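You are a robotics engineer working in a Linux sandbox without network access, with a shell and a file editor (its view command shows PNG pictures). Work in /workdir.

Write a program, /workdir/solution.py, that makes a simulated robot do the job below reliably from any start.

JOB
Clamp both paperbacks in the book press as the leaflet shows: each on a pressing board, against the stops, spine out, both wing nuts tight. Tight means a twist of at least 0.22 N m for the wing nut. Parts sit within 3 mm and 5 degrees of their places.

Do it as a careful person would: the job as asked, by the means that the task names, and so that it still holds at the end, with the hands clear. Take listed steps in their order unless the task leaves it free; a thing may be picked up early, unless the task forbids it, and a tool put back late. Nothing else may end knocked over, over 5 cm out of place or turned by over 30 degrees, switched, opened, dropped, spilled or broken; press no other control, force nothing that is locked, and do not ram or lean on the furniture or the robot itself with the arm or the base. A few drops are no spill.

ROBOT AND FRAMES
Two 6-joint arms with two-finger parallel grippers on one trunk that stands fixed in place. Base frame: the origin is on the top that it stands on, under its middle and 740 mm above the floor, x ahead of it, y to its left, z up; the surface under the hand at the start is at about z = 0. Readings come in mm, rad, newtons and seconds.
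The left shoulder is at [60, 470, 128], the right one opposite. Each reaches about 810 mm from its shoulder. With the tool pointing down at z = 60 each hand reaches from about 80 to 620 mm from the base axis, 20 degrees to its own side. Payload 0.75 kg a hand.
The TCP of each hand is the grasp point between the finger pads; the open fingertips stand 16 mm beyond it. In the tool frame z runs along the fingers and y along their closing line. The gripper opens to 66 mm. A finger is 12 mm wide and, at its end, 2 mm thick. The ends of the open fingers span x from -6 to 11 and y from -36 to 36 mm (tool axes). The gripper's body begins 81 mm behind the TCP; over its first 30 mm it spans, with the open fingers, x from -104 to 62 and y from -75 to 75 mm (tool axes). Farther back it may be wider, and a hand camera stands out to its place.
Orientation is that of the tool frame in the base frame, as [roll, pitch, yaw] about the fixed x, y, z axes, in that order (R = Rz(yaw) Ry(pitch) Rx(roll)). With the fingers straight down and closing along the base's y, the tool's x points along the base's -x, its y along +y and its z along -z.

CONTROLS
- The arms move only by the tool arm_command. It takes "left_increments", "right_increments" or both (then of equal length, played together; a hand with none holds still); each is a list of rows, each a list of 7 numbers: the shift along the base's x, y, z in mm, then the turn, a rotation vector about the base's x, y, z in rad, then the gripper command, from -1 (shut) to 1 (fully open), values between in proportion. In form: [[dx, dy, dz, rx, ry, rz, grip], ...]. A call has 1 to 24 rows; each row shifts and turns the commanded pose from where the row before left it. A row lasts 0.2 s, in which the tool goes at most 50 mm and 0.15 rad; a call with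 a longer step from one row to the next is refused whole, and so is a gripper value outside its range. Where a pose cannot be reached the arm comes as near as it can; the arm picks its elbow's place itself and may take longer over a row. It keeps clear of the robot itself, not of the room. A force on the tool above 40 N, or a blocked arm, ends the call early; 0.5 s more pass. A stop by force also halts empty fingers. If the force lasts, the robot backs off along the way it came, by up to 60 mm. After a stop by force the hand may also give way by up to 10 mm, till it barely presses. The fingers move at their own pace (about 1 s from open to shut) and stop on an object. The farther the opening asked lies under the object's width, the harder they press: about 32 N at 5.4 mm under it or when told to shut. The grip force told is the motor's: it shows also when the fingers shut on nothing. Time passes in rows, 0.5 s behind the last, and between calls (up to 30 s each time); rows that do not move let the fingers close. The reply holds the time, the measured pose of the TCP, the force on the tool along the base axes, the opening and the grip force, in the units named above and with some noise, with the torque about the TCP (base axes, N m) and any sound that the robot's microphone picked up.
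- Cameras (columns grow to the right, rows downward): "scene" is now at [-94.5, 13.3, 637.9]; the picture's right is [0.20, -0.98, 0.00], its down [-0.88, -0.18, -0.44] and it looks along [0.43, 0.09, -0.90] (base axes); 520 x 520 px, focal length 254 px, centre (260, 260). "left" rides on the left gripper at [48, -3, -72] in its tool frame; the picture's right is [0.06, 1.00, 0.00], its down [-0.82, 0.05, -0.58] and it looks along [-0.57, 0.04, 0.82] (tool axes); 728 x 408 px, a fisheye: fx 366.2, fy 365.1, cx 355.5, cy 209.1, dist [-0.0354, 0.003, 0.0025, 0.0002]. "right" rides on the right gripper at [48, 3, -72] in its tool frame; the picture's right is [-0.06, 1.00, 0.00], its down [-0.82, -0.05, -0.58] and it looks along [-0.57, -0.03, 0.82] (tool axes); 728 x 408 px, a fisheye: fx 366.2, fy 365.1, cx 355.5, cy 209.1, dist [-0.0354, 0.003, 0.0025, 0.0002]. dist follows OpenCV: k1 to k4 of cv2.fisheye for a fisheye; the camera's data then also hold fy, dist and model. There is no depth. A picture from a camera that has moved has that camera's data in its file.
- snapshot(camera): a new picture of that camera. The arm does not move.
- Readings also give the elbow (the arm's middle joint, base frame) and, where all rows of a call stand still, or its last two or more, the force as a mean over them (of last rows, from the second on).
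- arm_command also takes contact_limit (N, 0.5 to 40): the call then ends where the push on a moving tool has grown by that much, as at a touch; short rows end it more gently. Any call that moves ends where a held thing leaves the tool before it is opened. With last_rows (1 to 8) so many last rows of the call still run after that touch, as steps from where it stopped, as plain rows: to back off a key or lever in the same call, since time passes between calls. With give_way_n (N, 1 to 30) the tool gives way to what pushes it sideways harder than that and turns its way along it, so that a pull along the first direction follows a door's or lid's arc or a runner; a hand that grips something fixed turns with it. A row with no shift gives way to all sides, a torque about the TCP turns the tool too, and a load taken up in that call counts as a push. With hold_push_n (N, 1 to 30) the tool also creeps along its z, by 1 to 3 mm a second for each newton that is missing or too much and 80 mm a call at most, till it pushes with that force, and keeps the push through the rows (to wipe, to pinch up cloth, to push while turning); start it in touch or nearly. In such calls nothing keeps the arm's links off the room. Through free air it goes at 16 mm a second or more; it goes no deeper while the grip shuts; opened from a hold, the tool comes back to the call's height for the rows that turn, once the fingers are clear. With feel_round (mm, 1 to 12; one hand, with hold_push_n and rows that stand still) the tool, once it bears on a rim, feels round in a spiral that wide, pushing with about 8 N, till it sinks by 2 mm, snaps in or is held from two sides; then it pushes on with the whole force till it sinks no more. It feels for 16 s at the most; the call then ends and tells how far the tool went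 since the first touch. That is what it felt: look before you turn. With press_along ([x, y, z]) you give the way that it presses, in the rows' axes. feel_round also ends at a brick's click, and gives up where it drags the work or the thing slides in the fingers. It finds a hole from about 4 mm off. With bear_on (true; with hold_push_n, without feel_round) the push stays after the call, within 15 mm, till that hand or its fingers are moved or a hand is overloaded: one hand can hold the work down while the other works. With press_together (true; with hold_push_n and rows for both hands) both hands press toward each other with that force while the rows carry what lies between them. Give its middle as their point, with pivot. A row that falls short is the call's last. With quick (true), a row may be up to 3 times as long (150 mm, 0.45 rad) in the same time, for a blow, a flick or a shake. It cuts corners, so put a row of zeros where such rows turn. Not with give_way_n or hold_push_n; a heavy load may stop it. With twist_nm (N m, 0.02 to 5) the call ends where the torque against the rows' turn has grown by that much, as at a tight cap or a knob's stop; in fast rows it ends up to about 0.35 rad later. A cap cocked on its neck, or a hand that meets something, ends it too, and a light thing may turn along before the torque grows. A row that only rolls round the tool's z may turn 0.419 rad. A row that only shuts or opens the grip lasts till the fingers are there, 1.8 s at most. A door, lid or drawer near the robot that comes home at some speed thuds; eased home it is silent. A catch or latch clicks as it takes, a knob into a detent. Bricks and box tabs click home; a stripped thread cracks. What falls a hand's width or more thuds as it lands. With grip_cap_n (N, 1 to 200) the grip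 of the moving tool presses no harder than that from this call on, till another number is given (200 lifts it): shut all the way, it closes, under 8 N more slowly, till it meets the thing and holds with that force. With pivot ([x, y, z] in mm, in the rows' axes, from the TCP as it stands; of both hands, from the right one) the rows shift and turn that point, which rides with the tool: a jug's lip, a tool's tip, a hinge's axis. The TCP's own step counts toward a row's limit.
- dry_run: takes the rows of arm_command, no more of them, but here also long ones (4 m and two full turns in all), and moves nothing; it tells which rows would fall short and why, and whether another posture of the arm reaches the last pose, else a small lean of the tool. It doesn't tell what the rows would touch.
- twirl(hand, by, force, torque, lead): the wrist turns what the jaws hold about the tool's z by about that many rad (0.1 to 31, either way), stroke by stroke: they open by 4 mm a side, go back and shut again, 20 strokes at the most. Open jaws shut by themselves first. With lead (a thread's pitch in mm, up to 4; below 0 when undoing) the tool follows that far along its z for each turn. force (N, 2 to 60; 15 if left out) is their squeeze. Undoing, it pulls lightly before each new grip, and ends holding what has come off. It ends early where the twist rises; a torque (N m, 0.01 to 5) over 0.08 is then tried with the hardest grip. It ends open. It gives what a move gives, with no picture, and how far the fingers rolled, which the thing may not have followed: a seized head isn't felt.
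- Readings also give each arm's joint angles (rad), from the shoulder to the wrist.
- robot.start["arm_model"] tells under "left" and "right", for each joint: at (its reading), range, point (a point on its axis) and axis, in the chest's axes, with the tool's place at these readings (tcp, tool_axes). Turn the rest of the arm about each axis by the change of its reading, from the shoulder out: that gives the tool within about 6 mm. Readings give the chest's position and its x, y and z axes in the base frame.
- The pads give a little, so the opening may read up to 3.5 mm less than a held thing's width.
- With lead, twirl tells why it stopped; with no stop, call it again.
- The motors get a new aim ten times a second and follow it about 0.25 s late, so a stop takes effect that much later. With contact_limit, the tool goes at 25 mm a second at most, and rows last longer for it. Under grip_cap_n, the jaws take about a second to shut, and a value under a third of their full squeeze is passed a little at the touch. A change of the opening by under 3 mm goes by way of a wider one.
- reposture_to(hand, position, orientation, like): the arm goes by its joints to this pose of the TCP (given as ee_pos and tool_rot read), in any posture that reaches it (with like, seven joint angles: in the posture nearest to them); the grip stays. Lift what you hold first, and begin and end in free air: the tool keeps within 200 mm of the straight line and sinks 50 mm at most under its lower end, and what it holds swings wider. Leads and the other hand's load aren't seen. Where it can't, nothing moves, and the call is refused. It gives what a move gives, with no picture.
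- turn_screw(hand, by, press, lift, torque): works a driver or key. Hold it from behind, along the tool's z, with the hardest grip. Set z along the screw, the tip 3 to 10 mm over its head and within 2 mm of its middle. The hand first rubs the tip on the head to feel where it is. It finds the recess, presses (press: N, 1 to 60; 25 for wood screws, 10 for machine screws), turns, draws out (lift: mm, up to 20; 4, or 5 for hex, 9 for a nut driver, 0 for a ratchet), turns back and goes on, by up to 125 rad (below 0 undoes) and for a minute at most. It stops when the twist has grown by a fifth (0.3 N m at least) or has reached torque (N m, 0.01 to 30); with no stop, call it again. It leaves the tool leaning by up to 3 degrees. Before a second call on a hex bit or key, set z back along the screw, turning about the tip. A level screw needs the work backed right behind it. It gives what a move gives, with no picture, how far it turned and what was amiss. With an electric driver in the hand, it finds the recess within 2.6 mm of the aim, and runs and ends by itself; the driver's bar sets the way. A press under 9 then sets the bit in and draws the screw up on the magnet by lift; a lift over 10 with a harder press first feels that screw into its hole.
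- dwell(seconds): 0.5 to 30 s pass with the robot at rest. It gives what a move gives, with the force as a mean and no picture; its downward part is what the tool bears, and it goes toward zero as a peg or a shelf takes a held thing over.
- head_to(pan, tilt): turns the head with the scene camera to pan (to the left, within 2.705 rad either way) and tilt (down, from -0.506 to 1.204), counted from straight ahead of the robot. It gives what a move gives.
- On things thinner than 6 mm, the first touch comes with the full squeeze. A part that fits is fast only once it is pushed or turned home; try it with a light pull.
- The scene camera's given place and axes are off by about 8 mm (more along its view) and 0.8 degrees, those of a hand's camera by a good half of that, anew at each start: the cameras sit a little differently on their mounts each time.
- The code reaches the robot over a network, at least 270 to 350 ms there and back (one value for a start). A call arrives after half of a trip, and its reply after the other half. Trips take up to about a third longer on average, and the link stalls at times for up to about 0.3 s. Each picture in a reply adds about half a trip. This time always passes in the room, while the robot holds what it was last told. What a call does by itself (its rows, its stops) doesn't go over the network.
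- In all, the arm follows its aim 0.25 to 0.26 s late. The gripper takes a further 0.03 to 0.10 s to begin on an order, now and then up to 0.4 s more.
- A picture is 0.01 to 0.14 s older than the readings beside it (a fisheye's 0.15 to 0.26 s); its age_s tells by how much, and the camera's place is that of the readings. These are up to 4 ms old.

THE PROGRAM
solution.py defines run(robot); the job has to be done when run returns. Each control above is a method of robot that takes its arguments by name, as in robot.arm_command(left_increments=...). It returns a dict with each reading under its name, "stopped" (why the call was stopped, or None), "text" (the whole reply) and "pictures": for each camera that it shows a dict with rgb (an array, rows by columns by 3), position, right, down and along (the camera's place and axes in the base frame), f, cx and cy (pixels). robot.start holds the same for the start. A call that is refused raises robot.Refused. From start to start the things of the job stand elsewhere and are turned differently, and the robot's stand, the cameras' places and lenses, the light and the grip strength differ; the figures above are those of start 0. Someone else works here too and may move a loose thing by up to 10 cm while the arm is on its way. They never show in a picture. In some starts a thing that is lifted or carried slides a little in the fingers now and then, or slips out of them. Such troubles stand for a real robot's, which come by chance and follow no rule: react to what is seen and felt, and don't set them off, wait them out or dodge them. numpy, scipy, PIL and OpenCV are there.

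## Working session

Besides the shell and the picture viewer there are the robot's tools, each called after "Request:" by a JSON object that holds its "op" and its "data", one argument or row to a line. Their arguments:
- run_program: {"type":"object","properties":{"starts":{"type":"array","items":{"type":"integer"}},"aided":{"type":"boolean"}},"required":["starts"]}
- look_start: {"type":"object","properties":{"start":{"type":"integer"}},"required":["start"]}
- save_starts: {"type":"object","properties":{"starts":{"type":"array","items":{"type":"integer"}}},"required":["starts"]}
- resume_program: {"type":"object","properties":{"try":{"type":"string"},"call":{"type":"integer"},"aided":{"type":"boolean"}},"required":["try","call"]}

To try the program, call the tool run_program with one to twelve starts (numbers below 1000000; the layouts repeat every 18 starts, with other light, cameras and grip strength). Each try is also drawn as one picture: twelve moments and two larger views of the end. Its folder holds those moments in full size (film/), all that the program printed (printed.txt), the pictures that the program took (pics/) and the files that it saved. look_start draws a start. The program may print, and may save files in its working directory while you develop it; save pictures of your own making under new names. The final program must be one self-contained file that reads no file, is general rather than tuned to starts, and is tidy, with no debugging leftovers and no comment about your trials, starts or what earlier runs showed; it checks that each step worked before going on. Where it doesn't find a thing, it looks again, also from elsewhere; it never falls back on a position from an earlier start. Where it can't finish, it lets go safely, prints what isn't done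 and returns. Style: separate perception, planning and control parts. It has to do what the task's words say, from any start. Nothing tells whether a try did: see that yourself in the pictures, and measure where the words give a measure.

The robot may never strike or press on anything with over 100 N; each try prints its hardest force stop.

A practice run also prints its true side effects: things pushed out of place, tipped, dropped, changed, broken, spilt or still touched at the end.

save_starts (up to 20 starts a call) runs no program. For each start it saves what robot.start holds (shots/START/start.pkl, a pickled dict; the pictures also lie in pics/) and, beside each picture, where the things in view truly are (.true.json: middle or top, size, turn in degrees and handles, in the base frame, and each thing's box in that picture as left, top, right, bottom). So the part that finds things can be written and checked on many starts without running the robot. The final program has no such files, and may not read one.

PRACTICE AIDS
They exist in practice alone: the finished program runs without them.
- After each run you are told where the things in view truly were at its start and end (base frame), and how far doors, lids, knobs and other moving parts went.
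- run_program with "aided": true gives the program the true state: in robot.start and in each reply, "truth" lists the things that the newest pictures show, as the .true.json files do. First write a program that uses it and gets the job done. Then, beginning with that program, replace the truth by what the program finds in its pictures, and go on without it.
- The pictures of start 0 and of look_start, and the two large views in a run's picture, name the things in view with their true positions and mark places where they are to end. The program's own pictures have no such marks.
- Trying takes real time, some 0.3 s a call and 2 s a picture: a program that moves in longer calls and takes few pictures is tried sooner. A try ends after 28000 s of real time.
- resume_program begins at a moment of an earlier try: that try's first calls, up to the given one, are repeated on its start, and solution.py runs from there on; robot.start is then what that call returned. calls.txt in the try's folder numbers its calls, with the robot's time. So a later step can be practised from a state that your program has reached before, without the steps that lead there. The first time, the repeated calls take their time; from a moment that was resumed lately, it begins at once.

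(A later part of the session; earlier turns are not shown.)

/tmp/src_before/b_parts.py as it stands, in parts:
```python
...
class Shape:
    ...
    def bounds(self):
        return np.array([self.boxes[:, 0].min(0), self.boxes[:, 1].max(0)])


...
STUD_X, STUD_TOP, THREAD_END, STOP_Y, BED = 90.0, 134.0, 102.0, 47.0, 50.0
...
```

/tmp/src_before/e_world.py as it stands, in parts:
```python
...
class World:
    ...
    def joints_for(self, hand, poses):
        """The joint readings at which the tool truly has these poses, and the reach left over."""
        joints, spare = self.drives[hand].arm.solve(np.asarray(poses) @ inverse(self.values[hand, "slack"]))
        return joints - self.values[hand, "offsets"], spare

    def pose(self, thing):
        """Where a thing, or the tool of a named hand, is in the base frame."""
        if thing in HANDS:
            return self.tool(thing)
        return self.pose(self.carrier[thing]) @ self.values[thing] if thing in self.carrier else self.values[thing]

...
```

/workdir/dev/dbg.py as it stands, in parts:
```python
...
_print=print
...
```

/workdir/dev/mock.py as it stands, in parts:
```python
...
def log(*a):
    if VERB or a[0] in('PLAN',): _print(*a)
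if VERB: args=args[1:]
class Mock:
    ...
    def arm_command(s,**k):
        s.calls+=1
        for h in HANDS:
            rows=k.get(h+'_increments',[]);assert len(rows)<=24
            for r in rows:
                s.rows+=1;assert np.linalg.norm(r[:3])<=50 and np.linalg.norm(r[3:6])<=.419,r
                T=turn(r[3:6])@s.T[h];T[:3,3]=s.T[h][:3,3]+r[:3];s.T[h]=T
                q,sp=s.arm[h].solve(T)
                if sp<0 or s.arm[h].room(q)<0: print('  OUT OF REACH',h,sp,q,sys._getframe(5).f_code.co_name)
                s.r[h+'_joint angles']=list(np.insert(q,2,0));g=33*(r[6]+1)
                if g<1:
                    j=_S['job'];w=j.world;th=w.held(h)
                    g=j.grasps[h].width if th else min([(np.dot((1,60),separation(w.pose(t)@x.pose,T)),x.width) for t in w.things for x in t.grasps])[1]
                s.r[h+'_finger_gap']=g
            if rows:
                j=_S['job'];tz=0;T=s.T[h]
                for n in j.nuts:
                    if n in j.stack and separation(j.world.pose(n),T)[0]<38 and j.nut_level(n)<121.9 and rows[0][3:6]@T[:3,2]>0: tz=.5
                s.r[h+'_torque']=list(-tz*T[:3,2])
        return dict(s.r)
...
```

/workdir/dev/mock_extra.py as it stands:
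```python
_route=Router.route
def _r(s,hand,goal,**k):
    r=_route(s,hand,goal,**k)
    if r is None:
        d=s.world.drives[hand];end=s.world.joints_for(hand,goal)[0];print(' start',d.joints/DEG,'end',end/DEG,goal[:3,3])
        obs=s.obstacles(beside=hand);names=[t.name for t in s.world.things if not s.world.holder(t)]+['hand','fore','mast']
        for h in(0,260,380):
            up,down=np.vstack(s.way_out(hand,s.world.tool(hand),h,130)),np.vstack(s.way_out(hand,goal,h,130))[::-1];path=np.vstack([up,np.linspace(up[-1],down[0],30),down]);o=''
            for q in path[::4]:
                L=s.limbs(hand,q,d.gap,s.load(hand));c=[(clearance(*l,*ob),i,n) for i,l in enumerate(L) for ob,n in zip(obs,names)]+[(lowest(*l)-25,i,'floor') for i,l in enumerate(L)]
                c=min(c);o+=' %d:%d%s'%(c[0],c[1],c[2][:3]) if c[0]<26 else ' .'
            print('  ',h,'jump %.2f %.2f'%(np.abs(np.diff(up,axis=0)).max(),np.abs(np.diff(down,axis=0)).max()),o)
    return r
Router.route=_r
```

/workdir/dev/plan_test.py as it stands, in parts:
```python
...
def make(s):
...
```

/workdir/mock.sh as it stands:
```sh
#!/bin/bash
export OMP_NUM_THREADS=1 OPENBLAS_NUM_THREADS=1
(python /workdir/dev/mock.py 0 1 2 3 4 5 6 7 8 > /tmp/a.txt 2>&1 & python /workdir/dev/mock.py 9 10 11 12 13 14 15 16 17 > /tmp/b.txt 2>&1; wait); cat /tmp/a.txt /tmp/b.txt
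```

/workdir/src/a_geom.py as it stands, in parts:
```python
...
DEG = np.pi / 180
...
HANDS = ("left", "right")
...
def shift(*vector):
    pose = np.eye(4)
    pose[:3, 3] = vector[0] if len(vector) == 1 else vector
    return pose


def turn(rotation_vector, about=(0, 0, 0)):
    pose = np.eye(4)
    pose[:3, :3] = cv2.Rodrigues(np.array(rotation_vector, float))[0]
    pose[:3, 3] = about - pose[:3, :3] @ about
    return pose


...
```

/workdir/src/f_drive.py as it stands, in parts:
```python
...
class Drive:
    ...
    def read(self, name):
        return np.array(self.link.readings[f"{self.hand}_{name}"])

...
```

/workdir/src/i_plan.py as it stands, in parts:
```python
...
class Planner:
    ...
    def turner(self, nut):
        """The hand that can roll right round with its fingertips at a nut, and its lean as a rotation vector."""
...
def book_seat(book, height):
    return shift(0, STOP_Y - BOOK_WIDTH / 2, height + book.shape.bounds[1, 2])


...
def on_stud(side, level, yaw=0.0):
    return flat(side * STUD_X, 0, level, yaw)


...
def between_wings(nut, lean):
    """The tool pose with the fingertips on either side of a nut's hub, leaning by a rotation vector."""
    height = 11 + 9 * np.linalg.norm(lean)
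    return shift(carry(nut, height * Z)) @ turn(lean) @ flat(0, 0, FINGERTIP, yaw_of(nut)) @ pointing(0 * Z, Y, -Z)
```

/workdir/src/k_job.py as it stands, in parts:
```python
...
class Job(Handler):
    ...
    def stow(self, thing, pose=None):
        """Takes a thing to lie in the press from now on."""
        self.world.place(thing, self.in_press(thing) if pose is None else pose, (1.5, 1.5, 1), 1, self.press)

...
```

```bash
cd /workdir; sed -i "s/if VERB or a\[0\] in('PLAN',): _print(\*a)/if VERB: _print(*a)\n    elif a[0]=='PLAN' and a[-1]: _print(a[1][:2]+':'+a[-1][0][0].upper()+str(a[-1][2]),end=' ')\n    elif a[0]=='TURN' and _S.get('lt')!=(a[1],a[3]) and a[5] is None: _S['lt']=(a[1],a[3]);_print(a[2][0],a[3],end=' ')/" dev/mock.py; time ./mock.sh 2>&1 | cut -c1-330
```

```text
pr:L[0] gr:R[3] gr:L[10] pr:L[0] pi:R[3] pi:L[10] pl:R[10] pl:L[3] wi:R[18] l lean 0 wi:R[0] wi:L[0] l lean 0 Both paperbacks are clamped.
start 0 calls 574 rows 3856 57s
pr:L[0] gr:R[4] pr:L[0] pi:R[3] pl:R[3] pl:L[8] wi:R[2] l lean 0 wi:R[2] l lean 0 Both paperbacks are clamped.
start 1 calls 500 rows 3438 51s
pr:L[0] gr:R[4] pr:L[0] pi:R[3] pl:L[7] wi:R[6] l lean 0 wi:R[0] wi:L[0] l lean 0 Both paperbacks are clamped.
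start 2 calls 494 rows 3335 52s
pr:L[0] gr:R[3] gr:L[10] pr:L[0] pi:R[3] pi:L[10] pl:R[3] pl:L[8] wi:R[3] l lean 0 wi:R[6] l lean 4 Both paperbacks are clamped.
start 3 calls 553 rows 3688 55s
pr:L[0] gr:R[4] gr:L[10] pr:L[0] pi:R[3] pi:L[10] pl:R[3] pl:L[9] wi:R[18] l lean 0 wi:R[23] wi:L[0] l lean 0 Both paperbacks are clamped.
start 4 calls 565 rows 3784 57s
pr:L[0] gr:R[3] gr:L[10] pr:L[0] pi:R[3] pi:L[10] pl:R[0] wi:R[3] l lean 4 wi:R[18] l lean 16 Both paperbacks are clamped.
start 5 calls 516 rows 3495 50s
pr:L[0] gr:R[2] gr:L[10] pr:L[0] pi:R[2] pi:L[3] pl:R[2] wi:R[1]   OUT OF REACH right 115.92922376630315 [ 1.2  0.3  1.5 -0.   1.4  3.1] g
r lean 0 Trouble: the right arm can't follow the line.
  OUT OF REACH right 120.52872874478317 [1.2 0.3 1.5 0.1 1.4 3.1] g
r lean 8   OUT OF REACH right 124.77141614624986 [ 1.3  0.2  1.5 -0.1  1.4 -3.1] g
  OUT OF REACH right 116.48427456519596 [1.2 0.3 1.5 0.  1.4 3.1] g
r lean 0   OUT OF REACH right 118.75820647086238 [ 1.2  0.3  1.5  0.1  1.4 -3.1] g
r lean 4   OUT OF REACH right 125.23625416054358 [ 1.3  0.2  1.5 -0.1  1.4  3.1] g
r lean 8   OUT OF REACH right 114.5661006408879 [ 1.3  0.2  1.4 -0.1  1.4 -3.1] _fo
  OUT OF REACH right 114.75031489503937 [ 1.3  0.2  1.4 -0.1  1.4  3.1] _fo
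  OUT OF REACH right 115.01602627512415 [ 1.3  0.2  1.4 -0.1  1.4  3.1] _fo
  OUT OF REACH right 115.27117873403597 [ 1.3  0.2  1.4 -0.1  1.4  3.1] _fo
  OUT OF REACH right 117.6842123358037 [ 1.3  0.3  1.5 -0.1  1.4 -3.1] g
r lean 4   OUT OF REACH right 119.21805730915816 [1.2 0.3 1.5 0.1 1.4 3.1] g
  OUT OF REACH right 121.51391421603967 [ 1.2  0.3  1.5  0.1  1.4 -3.1] g
r lean 8   OUT OF REACH right 118.14184529939791 [ 1.3  0.3  1.5 -0.1  1.4  3.1] g
r lean 4   OUT OF REACH right 117.48353550386531 [ 1.2  0.3  1.5  0.   1.4 -3.1] g
r lean 0   OUT OF REACH right 121.9718000659322 [1.2 0.3 1.5 0.1 1.4 3.1] g
r lean 8   OUT OF REACH right 126.22553184192645 [ 1.3  0.2  1.5 -0.1  1.4 -3.1] g
  OUT OF REACH right 117.91677320925345 [1.2 0.3 1.5 0.  1.4 3.1] g
r lean 0   OUT OF REACH right 120.19637565185678 [ 1.2  0.3  1.5  0.1  1.4 -3.1] g
r lean 4 wi:R[6] l lean 0   OUT OF REACH right 126.68535555792874 [ 1.3  0.2  1.5 -0.1  1.3 -3.1] g
  OUT OF REACH right 126.45926180083137 [ 1.3  0.2  1.5 -0.1  1.3  3.1] _fo
  OUT OF REACH right 126.23169634871306 [ 1.3  0.2  1.5 -0.1  1.4 -3.1] _fo
  OUT OF REACH right 112.00365659828356 [1.2 0.2 1.4 0.1 1.4 3.1] g
  OUT OF REACH right 112.0036567453538 [1.2 0.2 1.4 0.1 1.4 3.1] g
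  OUT OF REACH right 112.00365674535374 [1.2 0.2 1.4 0.1 1.4 3.1] g
  OUT OF REACH right 112.00365674535368 [1.2 0.2 1.4 0.1 1.4 3.1] g
  OUT OF REACH right 112.00365674535357 [1.2 0.2 1.4 0.1 1.4 3.1] g
  OUT OF REACH right 112.00365674535357 [1.2 0.2 1.4 0.1 1.4 3.1] g
  OUT OF REACH right 112.00365674535362 [1.2 0.2 1.4 0.1 1.4 3.1] g
  OUT OF REACH right 112.00365674535362 [1.2 0.2 1.4 0.1 1.4 3.1] g
  OUT OF REACH right 112.00365674535385 [1.2 0.2 1.4 0.1 1.4 3.1] g
  OUT OF REACH right 112.00365674535368 [1.2 0.2 1.4 0.1 1.4 3.1] g
Trouble: a wing nut doesn't get tight.
  OUT OF REACH right 112.0036550486285 [1.2 0.2 1.4 0.1 1.4 3.1] g
  OUT OF REACH right 112.00365674535374 [1.2 0.2 1.4 0.1 1.4 3.1] g
  OUT OF REACH right 112.00365674535362 [1.2 0.2 1.4 0.1 1.4 3.1] g
  OUT OF REACH right 112.00365674535374 [1.2 0.2 1.4 0.1 1.4 3.1] g
  OUT OF REACH right 112.00365674535374 [1.2 0.2 1.4 0.1 1.4 3.1] g
  OUT OF REACH right 112.00365674535351 [1.2 0.2 1.4 0.1 1.4 3.1] g
  OUT OF REACH right 112.00365674535351 [1.2 0.2 1.4 0.1 1.4 3.1] g
  OUT OF REACH right 112.00365674535351 [1.2 0.2 1.4 0.1 1.4 3.1] g
  OUT OF REACH right 112.00365674535362 [1.2 0.2 1.4 0.1 1.4 3.1] g
  OUT OF REACH right 112.00365674535351 [1.2 0.2 1.4 0.1 1.4 3.1] g
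  OUT OF REACH right 112.0036567453534 [1.2 0.2 1.4 0.1 1.4 3.1] g
  OUT OF REACH right 112.00365674535351 [1.2 0.2 1.4 0.1 1.4 3.1] g
  OUT OF REACH right 112.00365674535345 [1.2 0.2 1.4 0.1 1.4 3.1] g
Trouble: a wing nut doesn't get tight.
  OUT OF REACH right 112.0036550486281 [1.2 0.2 1.4 0.1 1.4 3.1] g
  OUT OF REACH right 112.00365674535362 [1.2 0.2 1.4 0.1 1.4 3.1] g
  OUT OF REACH right 112.00365674535362 [1.2 0.2 1.4 0.1 1.4 3.1] g
  OUT OF REACH right 112.00365674535357 [1.2 0.2 1.4 0.1 1.4 3.1] g
  OUT OF REACH right 112.00365674535345 [1.2 0.2 1.4 0.1 1.4 3.1] g
  OUT OF REACH right 112.00365674535368 [1.2 0.2 1.4 0.1 1.4 3.1] g
  OUT OF REACH right 112.00365674535345 [1.2 0.2 1.4 0.1 1.4 3.1] g
  OUT OF REACH right 112.0036567453538 [1.2 0.2 1.4 0.1 1.4 3.1] g
  OUT OF REACH right 112.00365674535357 [1.2 0.2 1.4 0.1 1.4 3.1] g
  OUT OF REACH right 112.00365674535351 [1.2 0.2 1.4 0.1 1.4 3.1] g
  OUT OF REACH right 112.00365674535357 [1.2 0.2 1.4 0.1 1.4 3.1] g
  OUT OF REACH right 112.0036567453534 [1.2 0.2 1.4 0.1 1.4 3.1] g
  OUT OF REACH right 112.00365674535351 [1.2 0.2 1.4 0.1 1.4 3.1] g
Trouble: a wing nut doesn't get tight.
  OUT OF REACH right 112.00365504862799 [1.2 0.2 1.4 0.1 1.4 3.1] g
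  OUT OF REACH right 112.00365674535334 [1.2 0.2 1.4 0.1 1.4 3.1] g
  OUT OF REACH right 112.00365674535357 [1.2 0.2 1.4 0.1 1.4 3.1] g
  OUT OF REACH right 112.00365674535345 [1.2 0.2 1.4 0.1 1.4 3.1] g
  OUT OF REACH right 112.0036567453534 [1.2 0.2 1.4 0.1 1.4 3.1] g
  OUT OF REACH right 112.00365674535351 [1.2 0.2 1.4 0.1 1.4 3.1] g
  OUT OF REACH right 112.00365674535351 [1.2 0.2 1.4 0.1 1.4 3.1] g
  OUT OF REACH right 112.00365674535368 [1.2 0.2 1.4 0.1 1.4 3.1] g
  OUT OF REACH right 112.00365674535345 [1.2 0.2 1.4 0.1 1.4 3.1] g
  OUT OF REACH right 112.00365674535374 [1.2 0.2 1.4 0.1 1.4 3.1] g
  OUT OF REACH right 112.0036567453534 [1.2 0.2 1.4 0.1 1.4 3.1] g
  OUT OF REACH right 112.00365674535334 [1.2 0.2 1.4 0.1 1.4 3.1] g
  OUT OF REACH right 112.00365674535351 [1.2 0.2 1.4 0.1 1.4 3.1] g
Trouble: a wing nut doesn't get tight.
Not done: tighten the wing nuts.
start 6 calls 1124 rows 11003 104s
pr:L[0] gr:R[4] pr:L[0] pi:R[3] pl:R[3] pl:L[4] wi:R[2] l lean 0 wi:R[6] l lean 0 Both paperbacks are clamped.
start 7 calls 493 rows 3363 53s
pr:L[0] gr:R[4] gr:L[10] pr:L[0] pi:R[3] pi:L[10] pl:R[3] pl:L[3] wi:R[2] l lean 8 wi:R[0] wi:L[0] l lean 0 Both paperbacks are clamped.
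start 8 calls 561 rows 3755 59s
pr:L[1] gr:R[8] pr:L[0] pi:R[6] pl:R[7] wi:R[0]   OUT OF REACH right 62.24471407644046 [ 1.1  0.4  1.1  0.   1.6 -3.1] g
  OUT OF REACH right 73.28826809131567 [1.1 0.4 1.2 0.1 1.5 3.1] g
r lean 4 r lean 8   OUT OF REACH right 78.46115301676662 [ 1.2  0.4  1.2 -0.1  1.5  3.1] g
  OUT OF REACH right 68.46139869285378 [ 1.2  0.4  1.2 -0.1  1.5  3.1] _fo
  OUT OF REACH right 75.91315143944712 [ 1.1  0.4  1.2 -0.1  1.5 -3.1] g
r lean 4   OUT OF REACH right 81.28951301023528 [1.  0.4 1.2 0.1 1.5 3.1] g
r lean 8   OUT OF REACH right 78.99369898102054 [ 1.2  0.4  1.2 -0.1  1.5  3.1] g
  OUT OF REACH right 69.03880142083221 [ 1.2  0.4  1.2 -0.1  1.5  3.1] _fo
  OUT OF REACH right 76.44474553387374 [ 1.1  0.4  1.2 -0.1  1.5 -3.1] g
r lean 4   OUT OF REACH right 81.82342527764558 [1.  0.4 1.2 0.1 1.4 3.1] g
r lean 8   OUT OF REACH right 76.86241621898398 [ 1.1  0.4  1.2 -0.1  1.5  3.1] g
r lean 4   OUT OF REACH right 76.9739191942299 [ 1.1  0.4  1.2 -0.1  1.5 -3.1] g
  OUT OF REACH right 82.35489796148534 [1.  0.4 1.3 0.1 1.4 3.1] g
r lean 8   OUT OF REACH right 77.38967534378367 [ 1.1  0.4  1.2 -0.1  1.5  3.1] g
r lean 4   OUT OF REACH right 77.50066528297725 [ 1.1  0.4  1.2 -0.1  1.5 -3.1] g
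wi:R[1] wi:L[0] l lean 0   OUT OF REACH right 82.88392499944882 [1.  0.4 1.3 0.1 1.4 3.1] g
  OUT OF REACH right 82.88392499944882 [1.  0.4 1.3 0.1 1.4 3.1] g
  OUT OF REACH right 82.88392499944882 [1.  0.4 1.3 0.1 1.4 3.1] g
  OUT OF REACH right 82.25666595158077 [1.  0.4 1.3 0.1 1.4 3.1] _fo
  OUT OF REACH right 82.04781008893178 [ 1.   0.4  1.2  0.1  1.4 -3.1] _fo
  OUT OF REACH right 73.13572108820767 [ 1.   0.4  1.2  0.1  1.5 -3.1] g
  OUT OF REACH right 82.88392499944871 [1.  0.4 1.3 0.1 1.4 3.1] g
  OUT OF REACH right 82.88392499944871 [1.  0.4 1.3 0.1 1.4 3.1] g
  OUT OF REACH right 82.88392499944871 [1.  0.4 1.3 0.1 1.4 3.1] g
  OUT OF REACH right 82.25666596158635 [1.  0.4 1.3 0.1 1.4 3.1] _fo
  OUT OF REACH right 82.047810102477 [ 1.   0.4  1.2  0.1  1.4 -3.1] _fo
  OUT OF REACH right 73.13572123985546 [ 1.   0.4  1.2  0.1  1.5 -3.1] g
  OUT OF REACH right 82.88392499944882 [1.  0.4 1.3 0.1 1.4 3.1] g
  OUT OF REACH right 82.88392499944882 [1.  0.4 1.3 0.1 1.4 3.1] g
  OUT OF REACH right 82.88392499944882 [1.  0.4 1.3 0.1 1.4 3.1] g
  OUT OF REACH right 82.25666596158646 [1.  0.4 1.3 0.1 1.4 3.1] _fo
  OUT OF REACH right 82.04781010247711 [ 1.   0.4  1.2  0.1  1.4 -3.1] _fo
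  OUT OF REACH right 73.13572123985568 [ 1.   0.4  1.2  0.1  1.5 -3.1] g
  OUT OF REACH right 82.88392499944871 [1.  0.4 1.3 0.1 1.4 3.1] g
  OUT OF REACH right 82.88392499944871 [1.  0.4 1.3 0.1 1.4 3.1] g
  OUT OF REACH right 82.88392499944871 [1.  0.4 1.3 0.1 1.4 3.1] g
  OUT OF REACH right 82.88392499944803 [1.  0.4 1.3 0.1 1.4 3.1] g
  OUT OF REACH right 82.88392499944803 [1.  0.4 1.3 0.1 1.4 3.1] g
  OUT OF REACH right 82.88392499944803 [1.  0.4 1.3 0.1 1.4 3.1] g
  OUT OF REACH right 82.88392499944803 [1.  0.4 1.3 0.1 1.4 3.1] g
  OUT OF REACH right 82.88392499944803 [1.  0.4 1.3 0.1 1.4 3.1] g
  OUT OF REACH right 82.88392499944803 [1.  0.4 1.3 0.1 1.4 3.1] g
  OUT OF REACH right 75.13681615044084 [ 1.1  0.4  1.2 -0.   1.5 -3.1] g
  OUT OF REACH right 75.13681615044084 [ 1.1  0.4  1.2 -0.   1.5 -3.1] g
  OUT OF REACH right 75.13681615044084 [ 1.1  0.4  1.2 -0.   1.5 -3.1] g
  OUT OF REACH right 75.13681615044084 [ 1.1  0.4  1.2 -0.   1.5 -3.1] g
  OUT OF REACH right 75.13681615044084 [ 1.1  0.4  1.2 -0.   1.5 -3.1] g
  OUT OF REACH right 75.13681615044084 [ 1.1  0.4  1.2 -0.   1.5 -3.1] g
  OUT OF REACH right 64.8799372801617 [ 1.1  0.4  1.1 -0.   1.6  3.1] g
  OUT OF REACH right 64.95134799162474 [ 1.1  0.4  1.1 -0.   1.6 -3.1] _fo
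  OUT OF REACH right 65.80148894536319 [ 1.1  0.4  1.1 -0.   1.6 -3.1] _fo
  OUT OF REACH right 66.03082983719901 [ 1.1  0.4  1.1 -0.   1.6 -3.1] _fo
  OUT OF REACH right 66.25989672625553 [ 1.1  0.4  1.1 -0.   1.6 -3.1] _fo
  OUT OF REACH right 66.48868780352007 [ 1.1  0.4  1.1 -0.   1.6  3.1] _fo
  OUT OF REACH right 66.71689502028607 [ 1.1  0.4  1.1 -0.   1.6  3.1] _fo
  OUT OF REACH right 66.94473413288574 [ 1.1  0.4  1.1 -0.   1.6  3.1] _fo
  OUT OF REACH right 64.9513479916244 [ 1.1  0.4  1.1 -0.   1.6 -3.1] _fo
  OUT OF REACH right 65.80148894536285 [ 1.1  0.4  1.1 -0.   1.6 -3.1] _fo
  OUT OF REACH right 66.03082983719878 [ 1.1  0.4  1.1 -0.   1.6 -3.1] _fo
  OUT OF REACH right 66.25989672625508 [ 1.1  0.4  1.1 -0.   1.6 -3.1] _fo
  OUT OF REACH right 66.48868780351961 [ 1.1  0.4  1.1 -0.   1.6  3.1] _fo
  OUT OF REACH right 66.71689502028573 [ 1.1  0.4  1.1 -0.   1.6  3.1] _fo
  OUT OF REACH right 66.9447341328854 [ 1.1  0.4  1.1 -0.   1.6  3.1] _fo
  OUT OF REACH right 64.9513479916244 [ 1.1  0.4  1.1 -0.   1.6 -3.1] _fo
  OUT OF REACH right 65.80148894536285 [ 1.1  0.4  1.1 -0.   1.6 -3.1] _fo
  OUT OF REACH right 66.03082983719867 [ 1.1  0.4  1.1 -0.   1.6 -3.1] _fo
  OUT OF REACH right 66.25989672625496 [ 1.1  0.4  1.1 -0.   1.6 -3.1] _fo
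  OUT OF REACH right 66.4886878035195 [ 1.1  0.4  1.1 -0.   1.6  3.1] _fo
  OUT OF REACH right 66.71689502028573 [ 1.1  0.4  1.1 -0.   1.6  3.1] _fo
  OUT OF REACH right 66.94473413288529 [ 1.1  0.4  1.1 -0.   1.6  3.1] _fo
  OUT OF REACH right 64.95134799162452 [ 1.1  0.4  1.1 -0.   1.6 -3.1] _fo
  OUT OF REACH right 65.80148894536296 [ 1.1  0.4  1.1 -0.   1.6 -3.1] _fo
  OUT OF REACH right 66.0308298371989 [ 1.1  0.4  1.1 -0.   1.6 -3.1] _fo
  OUT OF REACH right 66.25989672625519 [ 1.1  0.4  1.1 -0.   1.6 -3.1] _fo
  OUT OF REACH right 66.48868780351984 [ 1.1  0.4  1.1 -0.   1.6  3.1] _fo
  OUT OF REACH right 66.71689502028585 [ 1.1  0.4  1.1 -0.   1.6  3.1] _fo
  OUT OF REACH right 66.9447341328854 [ 1.1  0.4  1.1 -0.   1.6  3.1] _fo
Trouble: a wing nut doesn't get tight.
  OUT OF REACH right 64.95134663378428 [ 1.1  0.4  1.1 -0.   1.6 -3.1] _fo
  OUT OF REACH right 65.80148770475239 [ 1.1  0.4  1.1 -0.   1.6 -3.1] _fo
  OUT OF REACH right 66.03082862780809 [ 1.1  0.4  1.1 -0.   1.6 -3.1] _fo
  OUT OF REACH right 66.25989554793296 [ 1.1  0.4  1.1 -0.   1.6 -3.1] _fo
  OUT OF REACH right 66.48868665611656 [ 1.1  0.4  1.1 -0.   1.6  3.1] _fo
  OUT OF REACH right 66.71689390353833 [ 1.1  0.4  1.1 -0.   1.6  3.1] _fo
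  OUT OF REACH right 66.94473304662199 [ 1.1  0.4  1.1 -0.   1.6  3.1] _fo
  OUT OF REACH right 64.9513479916244 [ 1.1  0.4  1.1 -0.   1.6 -3.1] _fo
  OUT OF REACH right 65.80148894536285 [ 1.1  0.4  1.1 -0.   1.6 -3.1] _fo
  OUT OF REACH right 66.03082983719855 [ 1.1  0.4  1.1 -0.   1.6 -3.1] _fo
  OUT OF REACH right 66.25989672625496 [ 1.1  0.4  1.1 -0.   1.6 -3.1] _fo
  OUT OF REACH right 66.48868780351961 [ 1.1  0.4  1.1 -0.   1.6  3.1] _fo
  OUT OF REACH right 66.71689502028573 [ 1.1  0.4  1.1 -0.   1.6  3.1] _fo
  OUT OF REACH right 66.94473413288517 [ 1.1  0.4  1.1 -0.   1.6  3.1] _fo
  OUT OF REACH right 64.95134799162452 [ 1.1  0.4  1.1 -0.   1.6 -3.1] _fo
  OUT OF REACH right 65.80148894536296 [ 1.1  0.4  1.1 -0.   1.6 -3.1] _fo
  OUT OF REACH right 66.03082983719878 [ 1.1  0.4  1.1 -0.   1.6 -3.1] _fo
  OUT OF REACH right 66.25989672625508 [ 1.1  0.4  1.1 -0.   1.6 -3.1] _fo
  OUT OF REACH right 66.48868780351972 [ 1.1  0.4  1.1 -0.   1.6  3.1] _fo
  OUT OF REACH right 66.71689502028585 [ 1.1  0.4  1.1 -0.   1.6  3.1] _fo
  OUT OF REACH right 66.9447341328854 [ 1.1  0.4  1.1 -0.   1.6  3.1] _fo
  OUT OF REACH right 64.95134799162463 [ 1.1  0.4  1.1 -0.   1.6 -3.1] _fo
  OUT OF REACH right 65.80148894536296 [ 1.1  0.4  1.1 -0.   1.6 -3.1] _fo
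  OUT OF REACH right 66.0308298371989 [ 1.1  0.4  1.1 -0.   1.6 -3.1] _fo
  OUT OF REACH right 66.2598967262553 [ 1.1  0.4  1.1 -0.   1.6 -3.1] _fo
  OUT OF REACH right 66.48868780351995 [ 1.1  0.4  1.1 -0.   1.6  3.1] _fo
  OUT OF REACH right 66.71689502028585 [ 1.1  0.4  1.1 -0.   1.6  3.1] _fo
  OUT OF REACH right 66.9447341328854 [ 1.1  0.4  1.1 -0.   1.6  3.1] _fo
  OUT OF REACH right 64.9513479916244 [ 1.1  0.4  1.1 -0.   1.6 -3.1] _fo
  OUT OF REACH right 65.80148894536285 [ 1.1  0.4  1.1 -0.   1.6 -3.1] _fo
  OUT OF REACH right 66.03082983719867 [ 1.1  0.4  1.1 -0.   1.6 -3.1] _fo
  OUT OF REACH right 66.25989672625496 [ 1.1  0.4  1.1 -0.   1.6 -3.1] _fo
  OUT OF REACH right 66.48868780351972 [ 1.1  0.4  1.1 -0.   1.6  3.1] _fo
  OUT OF REACH right 66.71689502028585 [ 1.1  0.4  1.1 -0.   1.6  3.1] _fo
  OUT OF REACH right 66.94473413288529 [ 1.1  0.4  1.1 -0.   1.6  3.1] _fo
< truncated lines 209-269 >
...1 -0.   1.6 -3.1] _fo
  OUT OF REACH right 66.48868665611678 [ 1.1  0.4  1.1 -0.   1.6  3.1] _fo
  OUT OF REACH right 66.71689390353833 [ 1.1  0.4  1.1 -0.   1.6  3.1] _fo
  OUT OF REACH right 66.9447330466221 [ 1.1  0.4  1.1 -0.   1.6  3.1] _fo
  OUT OF REACH right 64.95134799162463 [ 1.1  0.4  1.1 -0.   1.6 -3.1] _fo
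  OUT OF REACH right 65.80148894536296 [ 1.1  0.4  1.1 -0.   1.6 -3.1] _fo
  OUT OF REACH right 66.03082983719878 [ 1.1  0.4  1.1 -0.   1.6 -3.1] _fo
  OUT OF REACH right 66.25989672625519 [ 1.1  0.4  1.1 -0.   1.6 -3.1] _fo
  OUT OF REACH right 66.48868780351984 [ 1.1  0.4  1.1 -0.   1.6  3.1] _fo
  OUT OF REACH right 66.71689502028585 [ 1.1  0.4  1.1 -0.   1.6  3.1] _fo
  OUT OF REACH right 66.9447341328854 [ 1.1  0.4  1.1 -0.   1.6  3.1] _fo
  OUT OF REACH right 64.95134799162474 [ 1.1  0.4  1.1 -0.   1.6 -3.1] _fo
  OUT OF REACH right 65.80148894536296 [ 1.1  0.4  1.1 -0.   1.6 -3.1] _fo
  OUT OF REACH right 66.0308298371989 [ 1.1  0.4  1.1 -0.   1.6 -3.1] _fo
  OUT OF REACH right 66.25989672625519 [ 1.1  0.4  1.1 -0.   1.6 -3.1] _fo
  OUT OF REACH right 66.48868780351995 [ 1.1  0.4  1.1 -0.   1.6  3.1] _fo
  OUT OF REACH right 66.71689502028607 [ 1.1  0.4  1.1 -0.   1.6  3.1] _fo
  OUT OF REACH right 66.94473413288551 [ 1.1  0.4  1.1 -0.   1.6  3.1] _fo
  OUT OF REACH right 64.9513479916244 [ 1.1  0.4  1.1 -0.   1.6 -3.1] _fo
  OUT OF REACH right 65.80148894536285 [ 1.1  0.4  1.1 -0.   1.6 -3.1] _fo
  OUT OF REACH right 66.03082983719878 [ 1.1  0.4  1.1 -0.   1.6 -3.1] _fo
  OUT OF REACH right 66.25989672625508 [ 1.1  0.4  1.1 -0.   1.6 -3.1] _fo
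  OUT OF REACH right 66.48868780351972 [ 1.1  0.4  1.1 -0.   1.6  3.1] _fo
  OUT OF REACH right 66.71689502028585 [ 1.1  0.4  1.1 -0.   1.6  3.1] _fo
  OUT OF REACH right 66.9447341328854 [ 1.1  0.4  1.1 -0.   1.6  3.1] _fo
  OUT OF REACH right 64.9513479916244 [ 1.1  0.4  1.1 -0.   1.6 -3.1] _fo
  OUT OF REACH right 65.80148894536308 [ 1.1  0.4  1.1 -0.   1.6 -3.1] _fo
  OUT OF REACH right 66.0308298371989 [ 1.1  0.4  1.1 -0.   1.6 -3.1] _fo
  OUT OF REACH right 66.25989672625519 [ 1.1  0.4  1.1 -0.   1.6 -3.1] _fo
  OUT OF REACH right 66.48868780351972 [ 1.1  0.4  1.1 -0.   1.6  3.1] _fo
  OUT OF REACH right 66.71689502028596 [ 1.1  0.4  1.1 -0.   1.6  3.1] _fo
  OUT OF REACH right 66.94473413288551 [ 1.1  0.4  1.1 -0.   1.6  3.1] _fo
  OUT OF REACH right 64.95134799162463 [ 1.1  0.4  1.1 -0.   1.6 -3.1] _fo
  OUT OF REACH right 65.8014889453633 [ 1.1  0.4  1.1 -0.   1.6 -3.1] _fo
  OUT OF REACH right 66.03082983719912 [ 1.1  0.4  1.1 -0.   1.6 -3.1] _fo
  OUT OF REACH right 66.25989672625542 [ 1.1  0.4  1.1 -0.   1.6 -3.1] _fo
  OUT OF REACH right 66.48868780352007 [ 1.1  0.4  1.1 -0.   1.6  3.1] _fo
  OUT OF REACH right 66.71689502028596 [ 1.1  0.4  1.1 -0.   1.6  3.1] _fo
  OUT OF REACH right 66.94473413288551 [ 1.1  0.4  1.1 -0.   1.6  3.1] _fo
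  OUT OF REACH right 64.95134799162452 [ 1.1  0.4  1.1 -0.   1.6 -3.1] _fo
  OUT OF REACH right 65.80148894536296 [ 1.1  0.4  1.1 -0.   1.6 -3.1] _fo
  OUT OF REACH right 66.0308298371989 [ 1.1  0.4  1.1 -0.   1.6 -3.1] _fo
  OUT OF REACH right 66.25989672625519 [ 1.1  0.4  1.1 -0.   1.6 -3.1] _fo
  OUT OF REACH right 66.48868780351984 [ 1.1  0.4  1.1 -0.   1.6  3.1] _fo
  OUT OF REACH right 66.71689502028585 [ 1.1  0.4  1.1 -0.   1.6  3.1] _fo
  OUT OF REACH right 66.9447341328854 [ 1.1  0.4  1.1 -0.   1.6  3.1] _fo
  OUT OF REACH right 64.9513479916244 [ 1.1  0.4  1.1 -0.   1.6 -3.1] _fo
  OUT OF REACH right 65.80148894536273 [ 1.1  0.4  1.1 -0.   1.6 -3.1] _fo
  OUT OF REACH right 66.03082983719855 [ 1.1  0.4  1.1 -0.   1.6 -3.1] _fo
  OUT OF REACH right 66.25989672625496 [ 1.1  0.4  1.1 -0.   1.6 -3.1] _fo
  OUT OF REACH right 66.4886878035195 [ 1.1  0.4  1.1 -0.   1.6  3.1] _fo
  OUT OF REACH right 66.71689502028562 [ 1.1  0.4  1.1 -0.   1.6  3.1] _fo
  OUT OF REACH right 66.94473413288517 [ 1.1  0.4  1.1 -0.   1.6  3.1] _fo
  OUT OF REACH right 64.9513479916244 [ 1.1  0.4  1.1 -0.   1.6 -3.1] _fo
  OUT OF REACH right 65.80148894536296 [ 1.1  0.4  1.1 -0.   1.6 -3.1] _fo
  OUT OF REACH right 66.03082983719867 [ 1.1  0.4  1.1 -0.   1.6 -3.1] _fo
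  OUT OF REACH right 66.25989672625508 [ 1.1  0.4  1.1 -0.   1.6 -3.1] _fo
  OUT OF REACH right 66.48868780351972 [ 1.1  0.4  1.1 -0.   1.6  3.1] _fo
  OUT OF REACH right 66.71689502028585 [ 1.1  0.4  1.1 -0.   1.6  3.1] _fo
  OUT OF REACH right 66.94473413288529 [ 1.1  0.4  1.1 -0.   1.6  3.1] _fo
  OUT OF REACH right 64.95134799162474 [ 1.1  0.4  1.1 -0.   1.6 -3.1] _fo
  OUT OF REACH right 65.80148894536319 [ 1.1  0.4  1.1 -0.   1.6 -3.1] _fo
  OUT OF REACH right 66.03082983719901 [ 1.1  0.4  1.1 -0.   1.6 -3.1] _fo
  OUT OF REACH right 66.25989672625542 [ 1.1  0.4  1.1 -0.   1.6 -3.1] _fo
  OUT OF REACH right 66.48868780351995 [ 1.1  0.4  1.1 -0.   1.6  3.1] _fo
  OUT OF REACH right 66.71689502028607 [ 1.1  0.4  1.1 -0.   1.6  3.1] _fo
  OUT OF REACH right 66.94473413288563 [ 1.1  0.4  1.1 -0.   1.6  3.1] _fo
  OUT OF REACH right 64.95134799162463 [ 1.1  0.4  1.1 -0.   1.6 -3.1] _fo
  OUT OF REACH right 65.80148894536308 [ 1.1  0.4  1.1 -0.   1.6 -3.1] _fo
  OUT OF REACH right 66.03082983719901 [ 1.1  0.4  1.1 -0.   1.6 -3.1] _fo
  OUT OF REACH right 66.25989672625542 [ 1.1  0.4  1.1 -0.   1.6 -3.1] _fo
  OUT OF REACH right 66.48868780351995 [ 1.1  0.4  1.1 -0.   1.6  3.1] _fo
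  OUT OF REACH right 66.71689502028607 [ 1.1  0.4  1.1 -0.   1.6  3.1] _fo
  OUT OF REACH right 66.94473413288551 [ 1.1  0.4  1.1 -0.   1.6  3.1] _fo
  OUT OF REACH right 64.9513479916244 [ 1.1  0.4  1.1 -0.   1.6 -3.1] _fo
  OUT OF REACH right 65.80148894536285 [ 1.1  0.4  1.1 -0.   1.6 -3.1] _fo
  OUT OF REACH right 66.03082983719867 [ 1.1  0.4  1.1 -0.   1.6 -3.1] _fo
  OUT OF REACH right 66.25989672625508 [ 1.1  0.4  1.1 -0.   1.6 -3.1] _fo
  OUT OF REACH right 66.48868780351961 [ 1.1  0.4  1.1 -0.   1.6  3.1] _fo
  OUT OF REACH right 66.71689502028585 [ 1.1  0.4  1.1 -0.   1.6  3.1] _fo
  OUT OF REACH right 66.94473413288529 [ 1.1  0.4  1.1 -0.   1.6  3.1] _fo
  OUT OF REACH right 64.95134799162474 [ 1.1  0.4  1.1 -0.   1.6 -3.1] _fo
  OUT OF REACH right 65.8014889453633 [ 1.1  0.4  1.1 -0.   1.6 -3.1] _fo
  OUT OF REACH right 66.03082983719901 [ 1.1  0.4  1.1 -0.   1.6 -3.1] _fo
  OUT OF REACH right 66.25989672625542 [ 1.1  0.4  1.1 -0.   1.6 -3.1] _fo
  OUT OF REACH right 66.48868780352007 [ 1.1  0.4  1.1 -0.   1.6  3.1] _fo
  OUT OF REACH right 66.71689502028607 [ 1.1  0.4  1.1 -0.   1.6  3.1] _fo
  OUT OF REACH right 66.94473413288563 [ 1.1  0.4  1.1 -0.   1.6  3.1] _fo
Trouble: a wing nut doesn't get tight.
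  OUT OF REACH right 64.95134663378428 [ 1.1  0.4  1.1 -0.   1.6 -3.1] _fo
  OUT OF REACH right 65.80148770475239 [ 1.1  0.4  1.1 -0.   1.6 -3.1] _fo
  OUT OF REACH right 66.03082862780798 [ 1.1  0.4  1.1 -0.   1.6 -3.1] _fo
  OUT OF REACH right 66.25989554793296 [ 1.1  0.4  1.1 -0.   1.6 -3.1] _fo
  OUT OF REACH right 66.48868665611656 [ 1.1  0.4  1.1 -0.   1.6  3.1] _fo
  OUT OF REACH right 66.71689390353822 [ 1.1  0.4  1.1 -0.   1.6  3.1] _fo
  OUT OF REACH right 66.94473304662176 [ 1.1  0.4  1.1 -0.   1.6  3.1] _fo
  OUT OF REACH right 64.95134799162417 [ 1.1  0.4  1.1 -0.   1.6 -3.1] _fo
  OUT OF REACH right 65.80148894536273 [ 1.1  0.4  1.1 -0.   1.6 -3.1] _fo
  OUT OF REACH right 66.03082983719855 [ 1.1  0.4  1.1 -0.   1.6 -3.1] _fo
  OUT OF REACH right 66.25989672625496 [ 1.1  0.4  1.1 -0.   1.6 -3.1] _fo
  OUT OF REACH right 66.48868780351938 [ 1.1  0.4  1.1 -0.   1.6  3.1] _fo
  OUT OF REACH right 66.71689502028573 [ 1.1  0.4  1.1 -0.   1.6  3.1] _fo
  OUT OF REACH right 66.94473413288517 [ 1.1  0.4  1.1 -0.   1.6  3.1] _fo
  OUT OF REACH right 64.95134799162452 [ 1.1  0.4  1.1 -0.   1.6 -3.1] _fo
  OUT OF REACH right 65.80148894536285 [ 1.1  0.4  1.1 -0.   1.6 -3.1] _fo
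  OUT OF REACH right 66.03082983719867 [ 1.1  0.4  1.1 -0.   1.6 -3.1] _fo
  OUT OF REACH right 66.25989672625508 [ 1.1  0.4  1.1 -0.   1.6 -3.1] _fo
  OUT OF REACH right 66.48868780351972 [ 1.1  0.4  1.1 -0.   1.6  3.1] _fo
  OUT OF REACH right 66.71689502028585 [ 1.1  0.4  1.1 -0.   1.6  3.1] _fo
  OUT OF REACH right 66.9447341328854 [ 1.1  0.4  1.1 -0.   1.6  3.1] _fo
  OUT OF REACH right 64.95134799162452 [ 1.1  0.4  1.1 -0.   1.6 -3.1] _fo
  OUT OF REACH right 65.80148894536285 [ 1.1  0.4  1.1 -0.   1.6 -3.1] _fo
  OUT OF REACH right 66.03082983719867 [ 1.1  0.4  1.1 -0.   1.6 -3.1] _fo
  OUT OF REACH right 66.25989672625508 [ 1.1  0.4  1.1 -0.   1.6 -3.1] _fo
  OUT OF REACH right 66.48868780351972 [ 1.1  0.4  1.1 -0.   1.6  3.1] _fo
  OUT OF REACH right 66.71689502028573 [ 1.1  0.4  1.1 -0.   1.6  3.1] _fo
  OUT OF REACH right 66.9447341328854 [ 1.1  0.4  1.1 -0.   1.6  3.1] _fo
  OUT OF REACH right 64.95134799162452 [ 1.1  0.4  1.1 -0.   1.6 -3.1] _fo
  OUT OF REACH right 65.80148894536296 [ 1.1  0.4  1.1 -0.   1.6 -3.1] _fo
  OUT OF REACH right 66.0308298371989 [ 1.1  0.4  1.1 -0.   1.6 -3.1] _fo
  OUT OF REACH right 66.25989672625519 [ 1.1  0.4  1.1 -0.   1.6 -3.1] _fo
  OUT OF REACH right 66.48868780351995 [ 1.1  0.4  1.1 -0.   1.6  3.1] _fo
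  OUT OF REACH right 66.71689502028596 [ 1.1  0.4  1.1 -0.   1.6  3.1] _fo
  OUT OF REACH right 66.9447341328854 [ 1.1  0.4  1.1 -0.   1.6  3.1] _fo
  OUT OF REACH right 64.95134799162463 [ 1.1  0.4  1.1 -0.   1.6 -3.1] _fo
  OUT OF REACH right 65.80148894536319 [ 1.1  0.4  1.1 -0.   1.6 -3.1] _fo
  OUT OF REACH right 66.03082983719912 [ 1.1  0.4  1.1 -0.   1.6 -3.1] _fo
  OUT OF REACH right 66.25989672625542 [ 1.1  0.4  1.1 -0.   1.6 -3.1] _fo
  OUT OF REACH right 66.48868780352018 [ 1.1  0.4  1.1 -0.   1.6  3.1] _fo
  OUT OF REACH right 66.71689502028607 [ 1.1  0.4  1.1 -0.   1.6  3.1] _fo
  OUT OF REACH right 66.94473413288563 [ 1.1  0.4  1.1 -0.   1.6  3.1] _fo
  OUT OF REACH right 64.95134799162463 [ 1.1  0.4  1.1 -0.   1.6 -3.1] _fo
  OUT OF REACH right 65.80148894536308 [ 1.1  0.4  1.1 -0.   1.6 -3.1] _fo
  OUT OF REACH right 66.0308298371989 [ 1.1  0.4  1.1 -0.   1.6 -3.1] _fo
  OUT OF REACH right 66.25989672625519 [ 1.1  0.4  1.1 -0.   1.6 -3.1] _fo
  OUT OF REACH right 66.48868780351972 [ 1.1  0.4  1.1 -0.   1.6  3.1] _fo
  OUT OF REACH right 66.71689502028585 [ 1.1  0.4  1.1 -0.   1.6  3.1] _fo
  OUT OF REACH right 66.9447341328854 [ 1.1  0.4  1.1 -0.   1.6  3.1] _fo
  OUT OF REACH right 64.95134799162429 [ 1.1  0.4  1.1 -0.   1.6 -3.1] _fo
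  OUT OF REACH right 65.80148894536262 [ 1.1  0.4  1.1 -0.   1.6 -3.1] _fo
  OUT OF REACH right 66.03082983719844 [ 1.1  0.4  1.1 -0.   1.6 -3.1] _fo
  OUT OF REACH right 66.25989672625485 [ 1.1  0.4  1.1 -0.   1.6 -3.1] _fo
  OUT OF REACH right 66.48868780351938 [ 1.1  0.4  1.1 -0.   1.6  3.1] _fo
  OUT OF REACH right 66.71689502028562 [ 1.1  0.4  1.1 -0.   1.6  3.1] _fo
  OUT OF REACH right 66.94473413288517 [ 1.1  0.4  1.1 -0.   1.6  3.1] _fo
  OUT OF REACH right 64.95134799162429 [ 1.1  0.4  1.1 -0.   1.6 -3.1] _fo
  OUT OF REACH right 65.80148894536285 [ 1.1  0.4  1.1 -0.   1.6 -3.1] _fo
  OUT OF REACH right 66.03082983719855 [ 1.1  0.4  1.1 -0.   1.6 -3.1] _fo
  OUT OF REACH right 66.25989672625496 [ 1.1  0.4  1.1 -0.   1.6 -3.1] _fo
  OUT OF REACH right 66.4886878035195 [ 1.1  0.4  1.1 -0.   1.6  3.1] _fo
  OUT OF REACH right 66.71689502028573 [ 1.1  0.4  1.1 -0.   1.6  3.1] _fo
  OUT OF REACH right 66.94473413288529 [ 1.1  0.4  1.1 -0.   1.6  3.1] _fo
  OUT OF REACH right 64.9513479916244 [ 1.1  0.4  1.1 -0.   1.6 -3.1] _fo
  OUT OF REACH right 65.80148894536285 [ 1.1  0.4  1.1 -0.   1.6 -3.1] _fo
  OUT OF REACH right 66.03082983719855 [ 1.1  0.4  1.1 -0.   1.6 -3.1] _fo
  OUT OF REACH right 66.25989672625496 [ 1.1  0.4  1.1 -0.   1.6 -3.1] _fo
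  OUT OF REACH right 66.48868780351961 [ 1.1  0.4  1.1 -0.   1.6  3.1] _fo
  OUT OF REACH right 66.71689502028573 [ 1.1  0.4  1.1 -0.   1.6  3.1] _fo
  OUT OF REACH right 66.94473413288529 [ 1.1  0.4  1.1 -0.   1.6  3.1] _fo
  OUT OF REACH right 64.95134799162452 [ 1.1  0.4  1.1 -0.   1.6 -3.1] _fo
  OUT OF REACH right 65.80148894536285 [ 1.1  0.4  1.1 -0.   1.6 -3.1] _fo
  OUT OF REACH right 66.03082983719878 [ 1.1  0.4  1.1 -0.   1.6 -3.1] _fo
  OUT OF REACH right 66.25989672625519 [ 1.1  0.4  1.1 -0.   1.6 -3.1] _fo
  OUT OF REACH right 66.48868780351984 [ 1.1  0.4  1.1 -0.   1.6  3.1] _fo
  OUT OF REACH right 66.71689502028585 [ 1.1  0.4  1.1 -0.   1.6  3.1] _fo
  OUT OF REACH right 66.94473413288529 [ 1.1  0.4  1.1 -0.   1.6  3.1] _fo
  OUT OF REACH right 64.95134799162429 [ 1.1  0.4  1.1 -0.   1.6 -3.1] _fo
  OUT OF REACH right 65.80148894536273 [ 1.1  0.4  1.1 -0.   1.6 -3.1] _fo
  OUT OF REACH right 66.03082983719855 [ 1.1  0.4  1.1 -0.   1.6 -3.1] _fo
  OUT OF REACH right 66.25989672625496 [ 1.1  0.4  1.1 -0.   1.6 -3.1] _fo
  OUT OF REACH right 66.4886878035195 [ 1.1  0.4  1.1 -0.   1.6  3.1] _fo
  OUT OF REACH right 66.71689502028573 [ 1.1  0.4  1.1 -0.   1.6  3.1] _fo
  OUT OF REACH right 66.94473413288529 [ 1.1  0.4  1.1 -0.   1.6  3.1] _fo
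  OUT OF REACH right 64.95134799162463 [ 1.1  0.4  1.1 -0.   1.6 -3.1] _fo
  OUT OF REACH right 65.80148894536296 [ 1.1  0.4  1.1 -0.   1.6 -3.1] _fo
  OUT OF REACH right 66.03082983719878 [ 1.1  0.4  1.1 -0.   1.6 -3.1] _fo
  OUT OF REACH right 66.25989672625519 [ 1.1  0.4  1.1 -0.   1.6 -3.1] _fo
  OUT OF REACH right 66.48868780351995 [ 1.1  0.4  1.1 -0.   1.6  3.1] _fo
  OUT OF REACH right 66.71689502028596 [ 1.1  0.4  1.1 -0.   1.6  3.1] _fo
  OUT OF REACH right 66.94473413288551 [ 1.1  0.4  1.1 -0.   1.6  3.1] _fo
Trouble: a wing nut doesn't get tight.
Not done: tighten the wing nuts.
start 9 calls 1307 rows 12462 97s
pr:L[0] gr:R[4] pr:L[0] pi:R[3] pl:R[3] pl:L[5] wi:R[2] l lean 0 wi:R[2] l lean 0 Both paperbacks are clamped.
start 10 calls 513 rows 3422 50s
pr:L[0] gr:R[4] gr:L[10] pr:L[0] pi:R[3] pi:L[10] pl:R[3] pl:L[10] wi:R[6] l lean 0 wi:R[10] l lean 4 Both paperbacks are clamped.
start 11 calls 537 rows 3601 54s
pr:L[0] gr:R[4] gr:L[10] pr:L[0] pi:R[4] pi:L[10] pl:L[0] wi:R[2] l lean 0 wi:R[0] wi:L[4] l lean 4 Both paperbacks are clamped.
start 12 calls 535 rows 3603 56s
pr:L[0] gr:R[3] pr:L[0] pi:R[2] pl:R[3] pl:L[9] wi:R[2] l lean 0 Trouble: no hand can bring the wing nut to its place.
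Trouble: no hand can bring the wing nut to its place.
Trouble: no hand can bring the wing nut to its place.
Trouble: no hand can bring the wing nut to its place.
Not done: screw on the second wing nut, tighten the wing nuts.
start 13 calls 312 rows 2209 38s
pr:L[1] gr:R[3] gr:L[10] pr:L[0] pi:R[3] pi:L[10] pl:L[0] wi:R[18] wi:R[0] wi:L[0] l lean 0 Both paperbacks are clamped.
start 14 calls 554 rows 3731 53s
pr:L[0] gr:R[4] pr:L[0] pi:R[3] pl:R[6] wi:R[3] l lean 0 wi:R[0] wi:L[0] l lean 0 Both paperbacks are clamped.
start 15 calls 492 rows 3296 54s
pr:L[0] gr:R[7] pr:L[0] pi:R[7] pl:R[3] pl:L[3] wi:R[2] l lean 0 wi:R[1] wi:L[0] l lean 0 Both paperbacks are clamped.
start 16 calls 525 rows 3458 56s
pr:L[0] gr:R[3] pr:L[0] pi:R[3] pl:R[3] pl:L[5] wi:R[7] l lean 0 wi:R[2] l lean 20 Both paperbacks are clamped.
start 17 calls 493 rows 3443 54s
real	9m0.038s
user	17m28.530s
sys	0m1.100s
```

```bash
cd /workdir; sed -i "s/if sp<0 or s.arm\[h\].room(q)<0: print(/if (sp<0 or s.arm[h].room(q)<0) and not hasattr(s,'said'): s.said=1;print(/" dev/mock.py; cat > /tmp/t.py <<'E'
exec(open('/workdir/dev/plan_test.py').read())
j,bare=make(6);w=j.world
for h in HANDS: _print(h,w.drives[h].arm.signs,w.drives[h].arm.limits[5])
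P=w.pose(j.press);level=BED
for i in range(2):
    j.stow(j.boards[i],shift(0,0,level));level+=9;j.stow(j.books[i],book_seat(j.books[i],level));level+=2*j.books[i].shape.bounds[1,2]
j.stow(j.platen,shift(0,0,level))
for side in(-1,1):
  for yaw in(0,.5,1,2):
    j.stow(j.nuts[0],on_stud(side,125,yaw));h,l=j.planner.turner(j.nuts[0]);T=between_wings(w.pose(j.nuts[0]),l)
    _print(side,h,l/DEG,w.joints_for(h,T@np.array([turn(0*Z),turn(np.pi*Z)]))[0][:,3:]/DEG)
E
python /tmp/t.py | head -30
```

```text
left [-1.  1.  1. -1.  1. -1.] [-3.1  3.1]
right [1. 1. 1. 1. 1. 1.] [-3.1  3.1]
-1 left [ 0. -0.  0.] [[  0.   79.1 -49.8]
 [  0.   79.1 130.2]]
-1 left [ 0. -0.  0.] [[  0.   79.1 -21.1]
 [  0.   79.1 158.9]]
-1 left [ 0. -0.  0.] [[   0.    79.1    7.5]
 [   0.    79.1 -172.5]]
-1 left [ 0. -0.  0.] [[   0.    79.1   64.8]
 [   0.    79.1 -115.2]]
1 right [ 0. -0.  0.] [[   0.    80.6 -179.5]
 [   0.    80.6    0.5]]
1 right [ 0. -0.  0.] [[  0.   80.6 151.8]
 [  0.   80.6 -28.2]]
1 right [ 2.   3.5 -0. ] [[  4.   79.8 120.5]
 [  4.   79.8 -59.5]]
1 right [ 4.   6.9 -0. ] [[   8.1   79.2   60.5]
 [   8.1   79.2 -119.5]]
```

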